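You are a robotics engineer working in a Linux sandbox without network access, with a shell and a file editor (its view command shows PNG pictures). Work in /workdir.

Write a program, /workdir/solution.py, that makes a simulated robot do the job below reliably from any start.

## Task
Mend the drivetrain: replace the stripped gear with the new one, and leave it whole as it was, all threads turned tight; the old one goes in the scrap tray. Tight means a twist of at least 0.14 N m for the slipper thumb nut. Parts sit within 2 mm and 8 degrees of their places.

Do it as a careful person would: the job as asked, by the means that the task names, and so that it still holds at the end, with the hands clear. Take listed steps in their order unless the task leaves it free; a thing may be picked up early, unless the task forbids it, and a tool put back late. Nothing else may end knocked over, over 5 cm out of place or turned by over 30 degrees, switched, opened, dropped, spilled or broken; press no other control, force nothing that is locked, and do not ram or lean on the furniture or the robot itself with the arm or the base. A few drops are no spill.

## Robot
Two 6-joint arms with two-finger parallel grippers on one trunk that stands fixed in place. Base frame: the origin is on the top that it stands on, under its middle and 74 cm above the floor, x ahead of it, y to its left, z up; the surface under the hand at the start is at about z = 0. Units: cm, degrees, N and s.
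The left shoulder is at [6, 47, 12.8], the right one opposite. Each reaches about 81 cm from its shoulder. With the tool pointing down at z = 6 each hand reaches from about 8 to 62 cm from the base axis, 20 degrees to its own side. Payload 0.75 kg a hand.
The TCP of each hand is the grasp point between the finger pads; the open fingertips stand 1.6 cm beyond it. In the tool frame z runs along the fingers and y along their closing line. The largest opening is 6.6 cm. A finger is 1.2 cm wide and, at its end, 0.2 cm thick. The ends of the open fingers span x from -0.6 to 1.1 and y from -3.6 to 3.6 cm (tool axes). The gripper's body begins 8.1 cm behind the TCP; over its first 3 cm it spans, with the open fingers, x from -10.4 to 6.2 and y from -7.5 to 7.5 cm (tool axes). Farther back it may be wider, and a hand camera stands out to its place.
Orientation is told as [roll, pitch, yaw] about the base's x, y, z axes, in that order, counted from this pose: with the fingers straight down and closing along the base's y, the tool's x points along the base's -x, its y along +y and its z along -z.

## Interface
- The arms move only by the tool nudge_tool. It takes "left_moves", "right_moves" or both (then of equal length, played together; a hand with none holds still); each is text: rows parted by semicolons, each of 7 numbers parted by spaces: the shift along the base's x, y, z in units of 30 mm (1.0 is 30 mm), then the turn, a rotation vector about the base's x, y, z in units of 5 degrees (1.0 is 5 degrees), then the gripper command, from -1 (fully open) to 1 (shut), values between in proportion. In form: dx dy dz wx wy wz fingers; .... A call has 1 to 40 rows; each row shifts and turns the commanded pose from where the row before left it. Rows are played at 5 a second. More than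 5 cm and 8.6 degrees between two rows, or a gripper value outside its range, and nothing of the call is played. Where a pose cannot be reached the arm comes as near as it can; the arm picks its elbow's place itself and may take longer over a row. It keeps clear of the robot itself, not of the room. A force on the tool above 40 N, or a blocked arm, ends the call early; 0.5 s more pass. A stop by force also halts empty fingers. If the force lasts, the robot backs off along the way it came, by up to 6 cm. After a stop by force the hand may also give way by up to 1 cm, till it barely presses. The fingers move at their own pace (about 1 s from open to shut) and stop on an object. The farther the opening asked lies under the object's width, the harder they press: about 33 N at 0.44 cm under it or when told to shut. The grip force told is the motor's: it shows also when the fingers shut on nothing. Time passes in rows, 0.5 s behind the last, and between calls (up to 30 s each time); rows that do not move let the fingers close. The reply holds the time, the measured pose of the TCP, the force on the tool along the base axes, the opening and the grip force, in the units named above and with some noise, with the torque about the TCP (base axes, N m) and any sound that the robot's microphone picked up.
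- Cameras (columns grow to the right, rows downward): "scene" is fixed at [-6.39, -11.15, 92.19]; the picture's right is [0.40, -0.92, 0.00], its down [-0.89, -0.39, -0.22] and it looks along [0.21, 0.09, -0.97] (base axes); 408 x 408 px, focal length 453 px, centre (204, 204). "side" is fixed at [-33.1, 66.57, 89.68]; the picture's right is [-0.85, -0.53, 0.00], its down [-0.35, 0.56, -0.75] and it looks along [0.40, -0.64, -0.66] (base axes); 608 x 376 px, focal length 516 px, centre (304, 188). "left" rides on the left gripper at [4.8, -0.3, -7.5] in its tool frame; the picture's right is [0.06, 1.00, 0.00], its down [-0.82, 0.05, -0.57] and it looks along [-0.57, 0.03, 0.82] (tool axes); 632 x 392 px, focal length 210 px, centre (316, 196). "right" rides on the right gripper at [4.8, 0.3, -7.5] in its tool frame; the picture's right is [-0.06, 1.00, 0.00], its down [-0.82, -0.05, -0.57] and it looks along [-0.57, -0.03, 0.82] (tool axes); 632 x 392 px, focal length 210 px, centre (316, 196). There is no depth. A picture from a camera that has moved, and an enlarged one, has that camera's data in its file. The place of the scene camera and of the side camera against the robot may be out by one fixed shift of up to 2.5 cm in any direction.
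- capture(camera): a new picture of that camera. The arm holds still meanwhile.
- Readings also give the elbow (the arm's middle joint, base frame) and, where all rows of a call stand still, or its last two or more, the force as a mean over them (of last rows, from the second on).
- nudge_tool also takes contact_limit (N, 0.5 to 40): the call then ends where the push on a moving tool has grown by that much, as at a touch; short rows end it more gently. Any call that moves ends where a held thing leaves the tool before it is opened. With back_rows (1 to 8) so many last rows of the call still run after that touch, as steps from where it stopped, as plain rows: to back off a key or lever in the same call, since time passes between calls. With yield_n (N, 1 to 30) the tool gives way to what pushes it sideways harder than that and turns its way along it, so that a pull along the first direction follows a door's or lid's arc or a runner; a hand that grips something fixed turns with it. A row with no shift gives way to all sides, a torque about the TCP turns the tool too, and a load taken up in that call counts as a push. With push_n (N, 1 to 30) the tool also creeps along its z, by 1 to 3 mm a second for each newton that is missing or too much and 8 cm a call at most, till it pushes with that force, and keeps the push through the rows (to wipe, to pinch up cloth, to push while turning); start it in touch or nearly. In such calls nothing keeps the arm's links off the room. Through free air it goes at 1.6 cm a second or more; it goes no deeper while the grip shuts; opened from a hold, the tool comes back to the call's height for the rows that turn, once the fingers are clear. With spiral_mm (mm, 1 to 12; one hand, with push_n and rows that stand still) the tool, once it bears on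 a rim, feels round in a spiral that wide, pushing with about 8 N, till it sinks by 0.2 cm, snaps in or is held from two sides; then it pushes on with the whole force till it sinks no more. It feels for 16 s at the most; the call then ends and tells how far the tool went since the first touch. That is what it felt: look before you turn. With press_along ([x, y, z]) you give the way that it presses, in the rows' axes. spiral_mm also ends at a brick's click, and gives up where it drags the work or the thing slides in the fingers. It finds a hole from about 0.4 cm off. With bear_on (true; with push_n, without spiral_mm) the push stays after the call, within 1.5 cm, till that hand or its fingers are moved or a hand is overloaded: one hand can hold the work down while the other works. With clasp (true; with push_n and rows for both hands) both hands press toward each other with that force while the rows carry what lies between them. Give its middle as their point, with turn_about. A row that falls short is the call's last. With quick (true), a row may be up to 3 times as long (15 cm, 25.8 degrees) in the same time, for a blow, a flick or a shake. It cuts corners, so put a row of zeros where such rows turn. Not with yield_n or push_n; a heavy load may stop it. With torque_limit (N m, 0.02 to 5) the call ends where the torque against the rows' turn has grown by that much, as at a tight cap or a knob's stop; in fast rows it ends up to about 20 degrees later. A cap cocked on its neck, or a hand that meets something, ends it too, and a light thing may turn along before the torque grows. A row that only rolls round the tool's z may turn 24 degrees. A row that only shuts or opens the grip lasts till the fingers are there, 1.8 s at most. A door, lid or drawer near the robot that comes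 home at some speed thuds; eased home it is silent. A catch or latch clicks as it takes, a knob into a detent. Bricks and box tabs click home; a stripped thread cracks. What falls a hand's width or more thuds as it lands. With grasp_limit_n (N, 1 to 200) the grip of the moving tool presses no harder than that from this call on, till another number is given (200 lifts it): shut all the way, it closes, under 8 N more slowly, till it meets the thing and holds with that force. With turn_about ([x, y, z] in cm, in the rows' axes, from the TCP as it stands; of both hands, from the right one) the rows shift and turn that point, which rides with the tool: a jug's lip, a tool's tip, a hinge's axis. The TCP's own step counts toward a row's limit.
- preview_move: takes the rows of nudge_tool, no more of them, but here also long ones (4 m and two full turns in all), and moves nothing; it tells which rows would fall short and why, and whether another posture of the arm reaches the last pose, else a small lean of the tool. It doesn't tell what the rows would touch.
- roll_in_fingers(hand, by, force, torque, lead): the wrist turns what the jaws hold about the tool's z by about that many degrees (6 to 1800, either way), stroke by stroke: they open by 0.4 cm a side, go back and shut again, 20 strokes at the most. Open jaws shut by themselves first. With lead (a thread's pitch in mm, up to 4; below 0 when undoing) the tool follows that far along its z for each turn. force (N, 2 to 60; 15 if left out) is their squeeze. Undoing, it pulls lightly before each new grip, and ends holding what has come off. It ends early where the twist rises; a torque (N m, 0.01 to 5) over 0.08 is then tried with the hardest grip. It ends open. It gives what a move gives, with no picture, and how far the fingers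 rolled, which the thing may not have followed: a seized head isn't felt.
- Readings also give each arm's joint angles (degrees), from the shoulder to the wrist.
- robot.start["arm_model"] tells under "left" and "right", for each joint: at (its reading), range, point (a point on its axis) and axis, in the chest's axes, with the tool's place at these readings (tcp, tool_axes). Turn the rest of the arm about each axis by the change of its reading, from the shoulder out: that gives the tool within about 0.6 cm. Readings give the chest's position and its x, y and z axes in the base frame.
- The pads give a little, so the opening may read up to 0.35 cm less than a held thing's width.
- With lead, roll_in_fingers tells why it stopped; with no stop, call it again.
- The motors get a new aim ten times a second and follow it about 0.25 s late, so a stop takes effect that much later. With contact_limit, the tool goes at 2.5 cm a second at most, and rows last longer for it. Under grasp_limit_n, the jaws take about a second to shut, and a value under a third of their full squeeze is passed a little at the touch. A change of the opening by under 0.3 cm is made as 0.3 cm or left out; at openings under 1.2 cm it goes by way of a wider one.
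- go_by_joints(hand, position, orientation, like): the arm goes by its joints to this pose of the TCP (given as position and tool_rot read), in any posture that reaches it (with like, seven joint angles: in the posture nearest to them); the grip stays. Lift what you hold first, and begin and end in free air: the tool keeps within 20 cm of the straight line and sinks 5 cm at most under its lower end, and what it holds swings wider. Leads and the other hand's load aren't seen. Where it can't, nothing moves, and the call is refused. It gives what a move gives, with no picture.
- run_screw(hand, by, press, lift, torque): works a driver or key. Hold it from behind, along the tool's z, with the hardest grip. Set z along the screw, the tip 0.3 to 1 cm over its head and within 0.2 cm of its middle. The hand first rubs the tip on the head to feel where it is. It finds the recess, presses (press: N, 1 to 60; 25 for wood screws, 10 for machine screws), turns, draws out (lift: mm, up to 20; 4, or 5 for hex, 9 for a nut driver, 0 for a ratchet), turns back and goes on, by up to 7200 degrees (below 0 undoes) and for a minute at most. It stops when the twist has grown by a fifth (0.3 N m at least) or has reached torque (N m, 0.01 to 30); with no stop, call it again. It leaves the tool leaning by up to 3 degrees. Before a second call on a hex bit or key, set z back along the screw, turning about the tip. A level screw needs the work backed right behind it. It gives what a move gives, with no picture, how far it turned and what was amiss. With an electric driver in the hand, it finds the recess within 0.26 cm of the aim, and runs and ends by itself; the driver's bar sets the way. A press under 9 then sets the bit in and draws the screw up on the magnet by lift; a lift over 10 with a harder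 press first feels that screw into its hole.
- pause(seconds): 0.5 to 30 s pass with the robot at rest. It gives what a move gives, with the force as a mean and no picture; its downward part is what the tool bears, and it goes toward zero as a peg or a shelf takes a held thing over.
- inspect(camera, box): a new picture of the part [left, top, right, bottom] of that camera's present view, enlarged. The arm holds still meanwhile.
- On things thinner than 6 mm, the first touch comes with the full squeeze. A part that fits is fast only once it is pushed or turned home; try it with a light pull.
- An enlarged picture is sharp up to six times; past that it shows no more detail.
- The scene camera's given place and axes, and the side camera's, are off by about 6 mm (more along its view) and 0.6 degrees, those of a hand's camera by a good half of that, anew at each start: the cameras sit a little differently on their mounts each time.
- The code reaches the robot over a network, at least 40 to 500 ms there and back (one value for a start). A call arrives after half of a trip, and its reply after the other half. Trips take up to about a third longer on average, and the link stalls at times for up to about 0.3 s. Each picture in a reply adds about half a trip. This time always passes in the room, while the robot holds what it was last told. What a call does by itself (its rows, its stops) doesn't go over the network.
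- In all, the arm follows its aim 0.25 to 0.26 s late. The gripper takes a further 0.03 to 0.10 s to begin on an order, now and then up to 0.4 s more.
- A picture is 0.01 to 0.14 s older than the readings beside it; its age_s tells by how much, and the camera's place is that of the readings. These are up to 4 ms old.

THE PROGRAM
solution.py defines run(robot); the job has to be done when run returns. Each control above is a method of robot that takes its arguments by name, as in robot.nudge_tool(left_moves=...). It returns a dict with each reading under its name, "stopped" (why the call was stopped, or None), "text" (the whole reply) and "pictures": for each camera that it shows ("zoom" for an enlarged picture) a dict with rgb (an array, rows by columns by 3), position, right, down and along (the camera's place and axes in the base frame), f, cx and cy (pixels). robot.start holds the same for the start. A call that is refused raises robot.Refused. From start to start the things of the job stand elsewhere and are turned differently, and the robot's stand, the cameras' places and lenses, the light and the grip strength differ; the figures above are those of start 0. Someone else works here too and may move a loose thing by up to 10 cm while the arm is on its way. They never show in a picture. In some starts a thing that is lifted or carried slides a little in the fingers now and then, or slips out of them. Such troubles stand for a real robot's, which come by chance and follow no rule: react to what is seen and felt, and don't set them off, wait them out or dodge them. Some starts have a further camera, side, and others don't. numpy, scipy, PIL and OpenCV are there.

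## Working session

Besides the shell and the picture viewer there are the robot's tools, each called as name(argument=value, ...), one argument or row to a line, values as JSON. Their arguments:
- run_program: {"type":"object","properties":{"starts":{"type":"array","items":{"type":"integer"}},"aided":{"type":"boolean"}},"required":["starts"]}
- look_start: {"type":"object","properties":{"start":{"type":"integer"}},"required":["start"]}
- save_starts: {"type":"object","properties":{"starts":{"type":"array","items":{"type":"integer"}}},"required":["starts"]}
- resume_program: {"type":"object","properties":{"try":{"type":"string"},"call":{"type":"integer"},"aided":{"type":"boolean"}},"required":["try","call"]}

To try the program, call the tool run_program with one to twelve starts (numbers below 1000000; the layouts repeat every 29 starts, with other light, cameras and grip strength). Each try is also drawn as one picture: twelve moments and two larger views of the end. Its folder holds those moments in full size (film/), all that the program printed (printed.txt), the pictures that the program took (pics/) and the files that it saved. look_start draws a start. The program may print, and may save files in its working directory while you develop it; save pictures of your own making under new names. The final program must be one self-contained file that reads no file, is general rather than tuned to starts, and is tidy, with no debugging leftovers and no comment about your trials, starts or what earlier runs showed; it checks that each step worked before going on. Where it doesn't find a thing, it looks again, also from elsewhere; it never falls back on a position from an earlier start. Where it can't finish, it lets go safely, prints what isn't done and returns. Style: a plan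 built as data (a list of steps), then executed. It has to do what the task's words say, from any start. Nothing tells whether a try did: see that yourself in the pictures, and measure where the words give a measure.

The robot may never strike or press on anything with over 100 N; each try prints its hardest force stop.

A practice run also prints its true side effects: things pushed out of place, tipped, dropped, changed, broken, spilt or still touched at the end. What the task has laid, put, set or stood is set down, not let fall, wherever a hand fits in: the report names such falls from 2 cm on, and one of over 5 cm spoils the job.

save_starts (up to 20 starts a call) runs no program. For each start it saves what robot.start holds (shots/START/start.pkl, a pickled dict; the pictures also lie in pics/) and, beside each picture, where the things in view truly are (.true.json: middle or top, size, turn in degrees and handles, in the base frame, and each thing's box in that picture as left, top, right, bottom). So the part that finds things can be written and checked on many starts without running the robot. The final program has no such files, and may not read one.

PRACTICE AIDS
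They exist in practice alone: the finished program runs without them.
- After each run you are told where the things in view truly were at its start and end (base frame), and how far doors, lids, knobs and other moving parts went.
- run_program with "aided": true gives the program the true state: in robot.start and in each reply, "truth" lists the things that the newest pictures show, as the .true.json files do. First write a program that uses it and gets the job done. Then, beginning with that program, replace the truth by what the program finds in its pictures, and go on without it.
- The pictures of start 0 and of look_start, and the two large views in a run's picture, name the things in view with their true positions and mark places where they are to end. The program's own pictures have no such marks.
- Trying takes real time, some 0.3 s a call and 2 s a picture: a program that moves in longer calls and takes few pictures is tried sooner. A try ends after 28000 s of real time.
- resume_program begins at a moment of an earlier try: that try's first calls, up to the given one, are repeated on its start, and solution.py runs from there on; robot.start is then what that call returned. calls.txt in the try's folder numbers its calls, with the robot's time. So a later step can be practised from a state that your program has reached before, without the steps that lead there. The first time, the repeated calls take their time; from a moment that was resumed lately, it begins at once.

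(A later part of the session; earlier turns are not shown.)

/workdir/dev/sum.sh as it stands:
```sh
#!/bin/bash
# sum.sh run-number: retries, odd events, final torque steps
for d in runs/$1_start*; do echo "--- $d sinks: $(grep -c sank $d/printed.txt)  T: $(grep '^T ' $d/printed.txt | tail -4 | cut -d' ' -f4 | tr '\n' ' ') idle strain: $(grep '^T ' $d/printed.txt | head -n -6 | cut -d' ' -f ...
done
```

run_program(
  starts=[5000,5001,5002,5003,5004,5005,5006,5007,5008,5009,5010,5011],
)

```text
start 5000: the program ran to its end; ended at 709 s after 484 calls; force stops 0; side effects: none; picture: runs/046_start5000/film.png
truly, at the start (base frame, cm): motor unit middle [20.9, -6.9, 4.5], turned -69.0 degrees; new gear middle [16.8, 18.3, 1.9], turned -87.0 degrees; slipper thumb nut middle [20.3, -5.4, 9.2], turned -69.0 degrees; stripped gear middle [20.3, -5.4, 8.0], turned -69.0 degrees; scrap top [13.6, -26.8, 0.4], turned -59.0 degrees; leaflet middle [40.8, -4.6, 13.3], turned -92.0 degrees; scrap tray middle [13.6, -26.8, 1.4], turned -59.0 degrees; spares board middle [14.3, 18.2, 1.0], turned -87.0 degrees; orange phase lead middle [40.3, -50.9, 1.0]; second lead board middle [42.8, -50.9, 0.4], turned -90.0 degrees; orange bullet plug middle [49.5, -48.7, 1.3], turned -90.0 degrees; blue phase lead middle [40.4, 36.7, 1.0]; blue bullet plug middle [49.5, 34.5, 1.3], turned -90.0 degrees; orange bullet plug middle [49.5, -53.1, 1.3], turned -90.0 degrees; blue bullet plug middle [49.5, 38.9, 1.3], turned -90.0 degrees; first lead board middle [42.8, 41.2, 0.4], turned -90.0 degrees
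truly, at the end (base frame, cm): motor unit middle [20.9, -6.9, 4.5], turned -69.0 degrees; new gear middle [20.3, -5.4, 8.0], turned -69.0 degrees; slipper thumb nut middle [20.3, -5.4, 9.2], turned -69.0 degrees; stripped gear middle [13.5, -27.0, 0.9], turned 61.0 degrees; scrap top [13.3, -26.6, 0.4], turned -59.0 degrees; scrap tray middle [13.3, -26.6, 1.4], turned -59.0 degrees; spares board middle [14.2, 18.3, 1.0], turned -86.0 degrees; blue phase lead middle [40.4, 36.7, 1.0]; yellow phase lead middle [40.3, 45.7, 1.0]; first lead board middle [42.8, 41.2, 0.4], turned -90.0 degrees; orange phase lead middle [40.3, -50.9, 1.0]; blue bullet plug middle [49.5, 34.5, 1.3], turned -90.0 degrees; blue bullet plug middle [49.5, 38.9, 1.3], turned -90.0 degrees; leaflet middle [40.8, -4.6, 13.3], turned -92.0 degrees; second lead board middle [42.8, -50.9, 0.4], turned -90.0 degrees; yellow bullet plug middle [49.5, 43.5, 1.3], turned -90.0 degrees

start 5001: the program ran to its end; ended at 751 s after 506 calls; force stops 0; side effects: none; picture: runs/046_start5001/film.png
truly, at the start (base frame, cm): motor unit middle [20.3, -1.7, 4.5], turned -83.0 degrees; new gear middle [15.3, 23.1, 1.9], turned -86.0 degrees; slipper thumb nut middle [20.2, -0.1, 9.2], turned -83.0 degrees; stripped gear middle [20.2, -0.1, 8.0], turned -83.0 degrees; scrap top [17.0, -23.7, 0.4], turned -92.0 degrees; leaflet middle [43.6, -1.3, 13.3], turned -80.0 degrees; scrap tray middle [17.0, -23.7, 1.4], turned -92.0 degrees; spares board middle [12.8, 22.9, 1.0], turned -86.0 degrees; blue phase lead middle [40.4, 41.7, 1.0]; orange phase lead middle [40.4, -45.9, 1.0]; blue bullet plug middle [49.5, 39.5, 1.3], turned -90.0 degrees; second lead board middle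 [42.8, -45.9, 0.4], turned -90.0 degrees; orange bullet plug middle [49.6, -43.7, 1.3], turned -90.0 degrees; first lead board middle [42.8, 46.2, 0.4], turned -90.0 degrees; orange bullet plug middle [49.6, -48.1, 1.3], turned -90.0 degrees
truly, at the end (base frame, cm): motor unit middle [20.2, -2.2, 4.5], turned -83.0 degrees; new gear middle [20.0, -0.6, 8.0], turned -23.0 degrees; slipper thumb nut middle [20.0, -0.6, 9.2], turned 29.0 degrees; stripped gear middle [17.6, -22.4, 0.9], turned -32.0 degrees; scrap top [17.0, -23.7, 0.4], turned -92.0 degrees; scrap tray middle [17.0, -23.7, 1.4], turned -92.0 degrees; spares board middle [12.7, 22.9, 1.0], turned -85.0 degrees; blue phase lead middle [40.4, 41.7, 1.0]; orange phase lead middle [40.4, -45.9, 1.0]; second lead board middle [42.8, -45.9, 0.4], turned -90.0 degrees; first lead board middle [42.8, 46.2, 0.4], turned -90.0 degrees; yellow phase lead middle [40.3, 50.7, 1.0]; blue bullet plug middle [49.5, 39.5, 1.3], turned -90.0 degrees; orange bullet plug middle [49.6, -43.7, 1.3], turned -90.0 degrees; blue bullet plug middle [49.5, 43.9, 1.3], turned -90.0 degrees; orange bullet plug middle [49.6, -48.1, 1.3], turned -90.0 degrees

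start 5002: the program ran to its end; ended at 973 s after 515 calls; force stops 0; side effects: none; picture: runs/046_start5002/film.png
truly, at the start (base frame, cm): motor unit middle [21.6, -1.9, 4.5], turned -77.0 degrees; new gear middle [17.6, 18.8, 1.9], turned -117.0 degrees; slipper thumb nut middle [21.2, -0.3, 9.2], turned -77.0 degrees; stripped gear middle [21.2, -0.3, 8.0], turned -77.0 degrees; scrap top [16.8, -25.1, 0.4], turned -105.0 degrees; leaflet middle [43.8, -4.0, 13.3], turned -96.0 degrees; scrap tray middle [16.8, -25.1, 1.4], turned -105.0 degrees; spares board middle [15.4, 19.9, 1.0], turned -117.0 degrees; orange phase lead middle [40.4, -45.9, 1.0]; blue phase lead middle [40.4, 41.7, 1.0]; second lead board middle [42.8, -45.9, 0.4], turned -90.0 degrees; orange bullet plug middle [49.6, -43.7, 1.3], turned -90.0 degrees; blue bullet plug middle [49.5, 39.5, 1.3], turned -90.0 degrees; orange bullet plug middle [49.6, -48.1, 1.3], turned -90.0 degrees; blue bullet plug middle [49.5, 43.9, 1.3], turned -90.0 degrees; first lead board middle [42.8, 46.2, 0.4], turned -90.0 degrees
truly, at the end (base frame, cm): motor unit middle [21.6, -1.9, 4.5], turned -77.0 degrees; new gear middle [21.2, -0.3, 8.0], turned -77.0 degrees; slipper thumb nut middle [21.2, -0.4, 9.2], turned 21.0 degrees; stripped gear middle [16.6, -25.0, 0.9], turned -28.0 degrees; scrap top [16.9, -24.8, 0.4], turned -105.0 degrees; scrap tray middle [16.9, -24.8, 1.4], turned -105.0 degrees; spares board middle [15.3, 20.0, 1.0], turned -117.0 degrees; blue phase lead middle [40.4, 41.7, 1.0]; orange phase lead middle [40.4, -45.9, 1.0]; second lead board middle [42.8, -45.9, 0.4], turned -90.0 degrees; first lead board middle [42.8, 46.2, 0.4], turned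 -90.0 degrees; yellow phase lead middle [40.3, 50.7, 1.0]; blue bullet plug middle [49.5, 39.5, 1.3], turned -90.0 degrees; orange bullet plug middle [49.6, -43.7, 1.3], turned -90.0 degrees; blue bullet plug middle [49.5, 43.9, 1.3], turned -90.0 degrees; orange bullet plug middle [49.6, -48.1, 1.3], turned -90.0 degrees

start 5003: the program ran to its end; ended at 823 s after 617 calls; force stops 0; side effects: none; picture: runs/046_start5003/film.png
truly, at the start (base frame, cm): motor unit middle [11.7, -4.4, 4.5], turned -87.0 degrees; new gear middle [11.0, 16.1, 1.9], turned -79.0 degrees; slipper thumb nut middle [11.6, -2.8, 9.2], turned -87.0 degrees; stripped gear middle [11.6, -2.8, 8.0], turned -87.0 degrees; scrap top [10.8, -25.8, 0.4], turned -118.0 degrees; leaflet middle [36.4, -8.6, 13.3], turned -80.0 degrees; spares board middle [8.5, 15.6, 1.0], turned -79.0 degrees; orange phase lead middle [35.4, -50.9, 1.0]; orange bullet plug middle [44.6, -48.7, 1.3], turned -90.0 degrees; second lead board middle [37.8, -50.9, 0.4], turned -90.0 degrees; orange bullet plug middle [44.6, -53.1, 1.3], turned -90.0 degrees; scrap tray middle [10.8, -25.8, 1.4], turned -118.0 degrees; blue phase lead middle [35.4, 36.7, 1.0]; blue bullet plug middle [44.5, 34.5, 1.3], turned -90.0 degrees
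truly, at the end (base frame, cm): motor unit middle [11.7, -4.4, 4.5], turned -88.0 degrees; new gear middle [11.7, -2.9, 8.0], turned -28.0 degrees; slipper thumb nut middle [11.6, -2.8, 9.2], turned -4.0 degrees; stripped gear middle [9.7, -25.7, 0.9], turned -38.0 degrees; scrap top [10.8, -25.8, 0.4], turned -118.0 degrees; scrap tray middle [10.8, -25.8, 1.4], turned -118.0 degrees; blue phase lead middle [35.4, 36.7, 1.0]; first lead board middle [37.8, 41.2, 0.4], turned -90.0 degrees; leaflet middle [36.4, -8.6, 13.3], turned -80.0 degrees; spares board middle [8.5, 15.6, 1.0], turned -79.0 degrees; orange phase lead middle [35.4, -50.9, 1.0]; blue bullet plug middle [44.5, 34.5, 1.3], turned -90.0 degrees; blue bullet plug middle [44.5, 38.9, 1.3], turned -90.0 degrees; second lead board middle [37.8, -50.9, 0.4], turned -90.0 degrees; orange bullet plug middle [44.6, -48.7, 1.3], turned -90.0 degrees; orange bullet plug middle [44.6, -53.1, 1.3], turned -90.0 degrees

start 5004: the program ran to its end; ended at 1020 s after 626 calls; force stops 0; side effects: none; picture: runs/046_start5004/film.png
truly, at the start (base frame, cm): motor unit middle [22.8, -1.6, 4.5], turned -87.0 degrees; new gear middle [18.1, 22.4, 1.9], turned -105.0 degrees; slipper thumb nut middle [22.7, 0.0, 9.2], turned -87.0 degrees; stripped gear middle [22.7, 0.0, 8.0], turned -87.0 degrees; scrap top [13.0, -23.5, 0.4], turned -84.0 degrees; leaflet middle [42.6, 0.6, 13.3], turned -85.0 degrees; scrap tray middle [13.0, -23.5, 1.4], turned -84.0 degrees; spares board middle [15.7, 23.1, 1.0], turned -105.0 degrees; orange phase lead middle [40.4, -45.9, 1.0]; second lead board middle [42.8, -45.9, 0.4], turned -90.0 degrees; orange bullet plug middle [49.6, -43.7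, 1.3], turned -90.0 degrees; orange bullet plug middle [49.6, -48.1, 1.3], turned -90.0 degrees; blue phase lead middle [40.4, 41.7, 1.0]
truly, at the end (base frame, cm): motor unit middle [22.8, -1.7, 4.5], turned -86.0 degrees; new gear middle [22.7, -0.2, 8.0], turned -86.0 degrees; slipper thumb nut middle [22.7, -0.1, 9.2], turned -58.0 degrees; stripped gear middle [12.6, -23.6, 0.9], turned -25.0 degrees; scrap top [13.0, -23.5, 0.4], turned -84.0 degrees; spares board middle [15.7, 23.1, 1.0], turned -105.0 degrees; scrap tray middle [13.0, -23.5, 1.4], turned -84.0 degrees; blue phase lead middle [40.4, 41.7, 1.0]; orange phase lead middle [40.4, -45.9, 1.0]; second lead board middle [42.8, -45.9, 0.4], turned -90.0 degrees; first lead board middle [42.8, 46.2, 0.4], turned -90.0 degrees; yellow phase lead middle [40.3, 50.7, 1.0]; orange bullet plug middle [49.6, -43.7, 1.3], turned -90.0 degrees; blue bullet plug middle [49.5, 39.5, 1.3], turned -90.0 degrees; blue bullet plug middle [49.5, 43.9, 1.3], turned -90.0 degrees; orange bullet plug middle [49.6, -48.1, 1.3], turned -90.0 degrees

start 5005: the program ran to its end; ended at 813 s after 609 calls; force stops 0; side effects: none; picture: runs/046_start5005/film.png
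truly, at the start (base frame, cm): motor unit middle [18.0, 0.8, 4.5], turned -89.0 degrees; new gear middle [17.3, 23.0, 1.9], turned -72.0 degrees; slipper thumb nut middle [18.0, 2.4, 9.2], turned -89.0 degrees; stripped gear middle [18.0, 2.4, 8.0], turned -89.0 degrees; scrap top [15.8, -19.8, 0.4], turned -94.0 degrees; leaflet middle [39.7, -2.0, 13.3], turned -84.0 degrees; scrap tray middle [15.8, -19.8, 1.4], turned -94.0 degrees; spares board middle [14.9, 22.3, 1.0], turned -72.0 degrees; blue phase lead middle [40.4, 41.7, 1.0]; orange phase lead middle [40.4, -45.9, 1.0]; orange bullet plug middle [49.6, -43.7, 1.3], turned -90.0 degrees; second lead board middle [42.8, -45.9, 0.4], turned -90.0 degrees; first lead board middle [42.8, 46.2, 0.4], turned -90.0 degrees
truly, at the end (base frame, cm): motor unit middle [18.0, 0.8, 4.5], turned -89.0 degrees; new gear middle [18.0, 2.4, 8.0], turned -29.0 degrees; slipper thumb nut middle [18.0, 2.4, 9.2], turned -67.0 degrees; stripped gear middle [14.9, -19.9, 0.9], turned -55.0 degrees; scrap top [15.5, -20.4, 0.4], turned -94.0 degrees; spares board middle [14.9, 22.3, 1.0], turned -71.0 degrees; scrap tray middle [15.5, -20.4, 1.4], turned -94.0 degrees; blue phase lead middle [40.4, 41.7, 1.0]; orange phase lead middle [40.4, -45.9, 1.0]; second lead board middle [42.8, -45.9, 0.4], turned -90.0 degrees; first lead board middle [42.8, 46.2, 0.4], turned -90.0 degrees; yellow phase lead middle [40.3, 50.7, 1.0]; orange bullet plug middle [49.6, -43.7, 1.3], turned -90.0 degrees; blue bullet plug middle [49.5, 39.5, 1.3], turned -90.0 degrees; blue bullet plug middle [49.5, 43.9, 1.3], turned -90.0 degrees; leaflet middle [39.7, -2.0, 13.3], turned -84.0 degrees

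start 5006: the program ran to its end; ended at 1014 s after 566 calls; force stops 0; side effects: none; picture: runs/046_start5006/film.png
truly, at the start (base frame, cm): motor unit middle [18.2, -1.2, 4.5], turned -117.0 degrees; new gear middle [17.7, 23.0, 1.9], turned -84.0 degrees; slipper thumb nut middle [19.0, 0.2, 9.2], turned -117.0 degrees; stripped gear middle [19.0, 0.2, 8.0], turned -117.0 degrees; scrap top [17.0, -24.6, 0.4], turned -75.0 degrees; leaflet middle [41.7, -0.9, 13.3], turned -88.0 degrees; scrap tray middle [17.0, -24.6, 1.4], turned -75.0 degrees; spares board middle [15.2, 22.7, 1.0], turned -84.0 degrees; blue phase lead middle [40.4, 41.7, 1.0]; blue bullet plug middle [49.5, 39.5, 1.3], turned -90.0 degrees; orange phase lead middle [40.4, -45.9, 1.0]; blue bullet plug middle [49.5, 43.9, 1.3], turned -90.0 degrees; first lead board middle [42.8, 46.2, 0.4], turned -90.0 degrees; second lead board middle [42.8, -45.9, 0.4], turned -90.0 degrees; orange bullet plug middle [49.6, -43.7, 1.3], turned -90.0 degrees; yellow phase lead middle [40.3, 50.7, 1.0]
truly, at the end (base frame, cm): motor unit middle [18.3, -1.2, 4.5], turned -118.0 degrees; new gear middle [19.0, 0.2, 8.0], turned -58.0 degrees; slipper thumb nut middle [19.0, 0.2, 9.2], turned -18.0 degrees; stripped gear middle [16.8, -24.7, 0.9], turned 169.0 degrees; scrap top [17.1, -24.6, 0.4], turned -75.0 degrees; scrap tray middle [17.1, -24.6, 1.4], turned -75.0 degrees; spares board middle [15.2, 22.7, 1.0], turned -84.0 degrees; blue phase lead middle [40.4, 41.7, 1.0]; orange phase lead middle [40.4, -45.9, 1.0]; first lead board middle [42.8, 46.2, 0.4], turned -90.0 degrees; yellow phase lead middle [40.3, 50.7, 1.0]; second lead board middle [42.8, -45.9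, 0.4], turned -90.0 degrees; blue bullet plug middle [49.5, 39.5, 1.3], turned -90.0 degrees; blue bullet plug middle [49.5, 43.9, 1.3], turned -90.0 degrees; orange bullet plug middle [49.6, -43.7, 1.3], turned -90.0 degrees; yellow bullet plug middle [49.5, 48.5, 1.3], turned -90.0 degrees

start 5007: the program ran to its end; ended at 870 s after 589 calls; force stops 0; side effects: none; picture: runs/046_start5007/film.png
truly, at the start (base frame, cm): motor unit middle [20.4, 1.1, 4.5], turned -77.0 degrees; new gear middle [17.3, 22.4, 1.9], turned -107.0 degrees; slipper thumb nut middle [20.0, 2.6, 9.2], turned -77.0 degrees; stripped gear middle [20.0, 2.6, 8.0], turned -77.0 degrees; scrap top [14.9, -20.0, 0.4], turned -92.0 degrees; leaflet middle [44.3, -2.8, 13.3], turned -82.0 degrees; blue phase lead middle [40.4, 41.7, 1.0]; spares board middle [14.9, 23.1, 1.0], turned -107.0 degrees; blue bullet plug middle [49.5, 39.5, 1.3], turned -90.0 degrees; scrap tray middle [14.9, -20.0, 1.4], turned -92.0 degrees; first lead board middle [42.8, 46.2, 0.4], turned -90.0 degrees; blue bullet plug middle [49.5, 43.9, 1.3], turned -90.0 degrees; yellow phase lead middle [40.3, 50.7, 1.0]; yellow bullet plug middle [49.5, 48.5, 1.3], turned -90.0 degrees; yellow bullet plug middle [49.5, 52.9, 1.3], turned -90.0 degrees; orange phase lead middle [40.4, -45.9, 1.0]
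truly, at the end (base frame, cm): motor unit middle [20.3, 1.1, 4.5], turned -77.0 degrees; new gear middle [20.0, 2.6, 8.0], turned -77.0 degrees; slipper thumb nut middle [20.0, 2.6, 9.2], turned -98.0 degrees; stripped gear middle [14.7, -19.8, 0.9], turned -33.0 degrees; scrap top [15.0, -19.7, 0.4], turned -93.0 degrees; spares board middle [14.9, 23.1, 1.0], turned -107.0 degrees; scrap tray middle [15.0, -19.7, 1.4], turned -93.0 degrees; blue phase lead middle [40.4, 41.7, 1.0]; orange phase lead middle [40.4, -45.9, 1.0]; second lead board middle [42.8, -45.9, 0.4], turned -90.0 degrees; first lead board middle [42.8, 46.2, 0.4], turned -90.0 degrees; yellow phase lead middle [40.3, 50.7, 1.0]; blue bullet plug middle [49.5, 39.5, 1.3], turned -90.0 degrees; orange bullet plug middle [49.6, -43.7, 1.3], turned -90.0 degrees; blue bullet plug middle [49.5, 43.9, 1.3], turned -90.0 degrees; orange bullet plug middle [49.6, -48.1, 1.3], turned -90.0 degrees

start 5008: the program ran to its end; ended at 945 s after 516 calls; force stops 0; side effects: none; picture: runs/046_start5008/film.png
truly, at the start (base frame, cm): motor unit middle [16.8, -1.9, 4.5], turned -102.0 degrees; new gear middle [18.0, 19.6, 1.9], turned -89.0 degrees; slipper thumb nut middle [17.2, -0.3, 9.2], turned -102.0 degrees; stripped gear middle [17.2, -0.3, 8.0], turned -102.0 degrees; scrap top [16.0, -23.9, 0.4], turned -95.0 degrees; leaflet middle [40.1, -1.3, 13.3], turned -88.0 degrees; scrap tray middle [16.0, -23.9, 1.4], turned -95.0 degrees; spares board middle [15.5, 19.5, 1.0], turned -89.0 degrees; orange phase lead middle [40.3, -45.9, 1.0]; second lead board middle [42.8, -45.9, 0.4], turned -90.0 degrees; orange bullet plug middle [49.5, -43.7, 1.3], turned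 -90.0 degrees; orange bullet plug middle [49.5, -48.1, 1.3], turned -90.0 degrees
truly, at the end (base frame, cm): motor unit middle [16.9, -2.1, 4.5], turned -103.0 degrees; new gear middle [17.2, -0.5, 8.0], turned -43.0 degrees; slipper thumb nut middle [17.2, -0.5, 9.2], turned -32.0 degrees; stripped gear middle [15.5, -24.2, 0.9], turned -170.0 degrees; scrap top [15.8, -24.4, 0.4], turned -95.0 degrees; scrap tray middle [15.8, -24.4, 1.4], turned -95.0 degrees; spares board middle [15.4, 19.6, 1.0], turned -88.0 degrees; blue phase lead middle [40.4, 41.7, 1.0]; orange phase lead middle [40.3, -45.9, 1.0]; first lead board middle [42.8, 46.2, 0.4], turned -90.0 degrees; second lead board middle [42.8, -45.9, 0.4], turned -90.0 degrees; yellow phase lead middle [40.3, 50.7, 1.0]; blue bullet plug middle [49.5, 39.5, 1.3], turned -90.0 degrees; blue bullet plug middle [49.5, 43.9, 1.3], turned -90.0 degrees; orange bullet plug middle [49.5, -43.7, 1.3], turned -90.0 degrees; leaflet middle [40.1, -1.3, 13.3], turned -88.0 degrees

start 5009: the program ran to its end; ended at 809 s after 577 calls; force stops 0; side effects: none; picture: runs/046_start5009/film.png
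truly, at the start (base frame, cm): motor unit middle [14.2, -1.4, 4.5], turned -69.0 degrees; new gear middle [13.2, 22.5, 1.9], turned -108.0 degrees; slipper thumb nut middle [13.7, 0.1, 9.2], turned -69.0 degrees; stripped gear middle [13.7, 0.1, 8.0], turned -69.0 degrees; scrap top [9.8, -25.2, 0.4], turned -87.0 degrees; leaflet middle [37.4, -4.8, 13.3], turned -90.0 degrees; scrap tray middle [9.8, -25.2, 1.4], turned -87.0 degrees; spares board middle [10.8, 23.3, 1.0], turned -108.0 degrees; blue phase lead middle [35.4, 41.7, 1.0]; orange phase lead middle [35.3, -45.9, 1.0]; orange bullet plug middle [44.5, -43.7, 1.3], turned -90.0 degrees; second lead board middle [37.8, -45.9, 0.4], turned -90.0 degrees; blue bullet plug middle [44.5, 43.9, 1.3], turned -90.0 degrees; first lead board middle [37.8, 46.2, 0.4], turned -90.0 degrees; orange bullet plug middle [44.5, -48.1, 1.3], turned -90.0 degrees; yellow bullet plug middle [44.5, 48.5, 1.3], turned -90.0 degrees
truly, at the end (base frame, cm): motor unit middle [14.2, -1.4, 4.5], turned -69.0 degrees; new gear middle [13.6, 0.1, 8.0], turned -68.0 degrees; slipper thumb nut middle [13.7, 0.1, 9.2], turned -21.0 degrees; stripped gear middle [9.1, -25.3, 0.9], turned -30.0 degrees; scrap top [9.8, -25.1, 0.4], turned -87.0 degrees; scrap tray middle [9.8, -25.1, 1.4], turned -87.0 degrees; spares board middle [10.7, 23.5, 1.0], turned -108.0 degrees; blue phase lead middle [35.4, 41.7, 1.0]; orange phase lead middle [35.3, -45.9, 1.0]; second lead board middle [37.8, -45.9, 0.4], turned -90.0 degrees; first lead board middle [37.8, 46.2, 0.4], turned -90.0 degrees; blue bullet plug middle [44.5, 39.5, 1.3], turned -90.0 degrees; orange bullet plug middle [44.5, -43.7, 1.3], turned -90.0 degrees; leaflet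 middle [37.4, -4.8, 13.3], turned -90.0 degrees; orange bullet plug middle [44.5, -48.1, 1.3], turned -90.0 degrees

start 5010: the program ran to its end; ended at 765 s after 540 calls; force stops 0; side effects: none; picture: runs/046_start5010/film.png
truly, at the start (base frame, cm): motor unit middle [18.1, -2.5, 4.5], turned -134.0 degrees; new gear middle [16.9, 19.2, 1.9], turned -104.0 degrees; slipper thumb nut middle [19.3, -1.4, 9.2], turned -134.0 degrees; stripped gear middle [19.3, -1.4, 8.0], turned -134.0 degrees; scrap top [16.2, -26.4, 0.4], turned -67.0 degrees; leaflet middle [39.9, -2.8, 13.3], turned -91.0 degrees; scrap tray middle [16.2, -26.4, 1.4], turned -67.0 degrees; spares board middle [14.5, 19.8, 1.0], turned -104.0 degrees; orange phase lead middle [40.4, -45.9, 1.0]; second lead board middle [42.8, -45.9, 0.4], turned -90.0 degrees; blue phase lead middle [40.4, 41.7, 1.0]; orange bullet plug middle [49.6, -43.7, 1.3], turned -90.0 degrees; orange bullet plug middle [49.6, -48.1, 1.3], turned -90.0 degrees; blue bullet plug middle [49.5, 43.9, 1.3], turned -90.0 degrees; first lead board middle [42.8, 46.2, 0.4], turned -90.0 degrees
truly, at the end (base frame, cm): motor unit middle [18.2, -2.5, 4.5], turned -134.0 degrees; new gear middle [19.3, -1.4, 8.0], turned -134.0 degrees; slipper thumb nut middle [19.3, -1.4, 9.2], turned 68.0 degrees; stripped gear middle [15.9, -26.6, 0.9], turned 162.0 degrees; scrap top [16.3, -26.4, 0.4], turned -67.0 degrees; scrap tray middle [16.3, -26.4, 1.4], turned -67.0 degrees; spares board middle [14.5, 19.8, 1.0], turned -104.0 degrees; blue phase lead middle [40.4, 41.7, 1.0]; orange phase lead middle [40.4, -45.9, 1.0]; first lead board middle [42.8, 46.2, 0.4], turned -90.0 degrees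; second lead board middle [42.8, -45.9, 0.4], turned -90.0 degrees; orange bullet plug middle [49.6, -43.7, 1.3], turned -90.0 degrees; leaflet middle [39.9, -2.8, 13.3], turned -91.0 degrees; orange bullet plug middle [49.6, -48.1, 1.3], turned -90.0 degrees

start 5011: the program ran to its end; ended at 807 s after 554 calls; force stops 0; side effects: none; picture: runs/046_start5011/film.png
truly, at the start (base frame, cm): motor unit middle [19.8, -1.2, 4.5], turned -126.0 degrees; new gear middle [14.9, 21.3, 1.9], turned -86.0 degrees; slipper thumb nut middle [20.7, 0.1, 9.2], turned -126.0 degrees; stripped gear middle [20.7, 0.1, 8.0], turned -126.0 degrees; scrap top [16.2, -25.0, 0.4], turned -100.0 degrees; leaflet middle [43.7, -0.3, 13.3], turned -96.0 degrees; scrap tray middle [16.2, -25.0, 1.4], turned -100.0 degrees; spares board middle [12.4, 21.1, 1.0], turned -86.0 degrees; orange phase lead middle [40.3, -45.9, 1.0]; second lead board middle [42.8, -45.9, 0.4], turned -90.0 degrees; blue phase lead middle [40.4, 41.7, 1.0]; blue bullet plug middle [49.5, 39.5, 1.3], turned -90.0 degrees; blue bullet plug middle [49.5, 43.9, 1.3], turned -90.0 degrees; first lead board middle [42.8, 46.2, 0.4], turned -90.0 degrees
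truly, at the end (base frame, cm): motor unit middle [19.8, -1.2, 4.5], turned -126.0 degrees; new gear middle [20.7, 0.0, 8.0], turned -67.0 degrees; slipper thumb nut middle [20.7, 0.1, 9.2], turned -133.0 degrees; stripped gear middle [16.2, -25.1, 0.9], turned 161.0 degrees; scrap top [16.2, -25.1, 0.4], turned -101.0 degrees; scrap tray middle [16.2, -25.1, 1.4], turned -101.0 degrees; spares board middle [12.4, 21.1, 1.0], turned -86.0 degrees; blue phase lead middle [40.4, 41.7, 1.0]; orange phase lead middle [40.3, -45.9, 1.0]; first lead board middle [42.8, 46.2, 0.4], turned -90.0 degrees; second lead board middle [42.8, -45.9, 0.4], turned -90.0 degrees; yellow phase lead middle [40.3, 50.7, 1.0]; blue bullet plug middle [49.5, 39.5, 1.3], turned -90.0 degrees; blue bullet plug middle [49.5, 43.9, 1.3], turned -90.0 degrees; orange bullet plug middle [49.5, -43.7, 1.3], turned -90.0 degrees; yellow bullet plug middle [49.5, 48.5, 1.3], turned -90.0 degrees
```

```bash
cd /workdir && dev/sum.sh 046 2>&1 | tail -80 && ls && wc -l src/*.py
```

```text
--- runs/046_start5000 sinks: 4  T: 0.08 0.17 0.23 0.39  idle strain: 0.00 nut z: 8.526 away: FFTF fails: 0
--- runs/046_start5001 sinks: 3  T: -0.02 0.09 0.24 0.33  idle strain: 0.00 nut z: 8.509 away: FFFTF fails: 0
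Trying to put the stripped gear in the scrap tray: the stripped gear has slipped from the fingers.
--- runs/046_start5002 sinks: 4  T: -0.06 0.15 0.31 0.38  idle strain: 0.05 nut z: 8.472 away: FFFTF fails: 0
  see v057 r nut WIDE NONE tilt [-1.6  2.8]
  see v059 r nut WIDE NONE tilt [-1.3  2.9]
--- runs/046_start5003 sinks: 4  T: 0.08 0.17 0.19 0.28  idle strain: 0.00 nut z: 8.531 away: FFFTF fails: 2
--- runs/046_start5004 sinks: 4  T: 0.13 0.16 0.21 0.26  idle strain: 0.00 nut z: 8.519 away: FFFFFTF fails: 1
  see v064 r nut WIDE NONE tilt [-3.5 -2.6]
--- runs/046_start5005 sinks: 5  T: 0.18 0.26 0.37  idle strain:  nut z: 8.513 away: FFTF fails: 5
  see v078 r nut WIDE NONE tilt [1.3 3.1]
--- runs/046_start5006 sinks: 4  T: -0.02 0.11 0.25 0.34  idle strain: 0.01 nut z: 8.533 away: FFFTF fails: 1
Trying to fit the new gear: the new gear has slipped from the fingers.
--- runs/046_start5007 sinks: 4  T: 0.10 0.18 0.29 0.37  idle strain: 0.00 nut z: 8.474 away: FFTF fails: 3
--- runs/046_start5008 sinks: 4  T: 0.06 0.15 0.21 0.36  idle strain: 0.00 nut z: 8.514 away: FFFTF fails: 4
--- runs/046_start5009 sinks: 4  T: 0.08 0.21 0.28 0.37  idle strain:  nut z:  away: FFFFTF fails: 1
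--- runs/046_start5010 sinks: 4  T: 0.02 0.07 0.25 0.34  idle strain: 0.00 nut z: 8.511 away: FFFFTF fails: 3
--- runs/046_start5011 sinks: 4  T: 0.07 0.17 0.29 0.35  idle strain: 0.00 nut z: 8.509 away: FFTF fails: 0
__pycache__
dev
keep
pics
runs
shots
solution.py
src
start0
   83 src/10_geometry.py
  109 src/20_shapes.py
  162 src/30_vision.py
  129 src/35_things.py
  235 src/40_hand.py
  198 src/50_handling.py
  336 src/60_job.py
   47 src/70_plan.py
 1299 total
```

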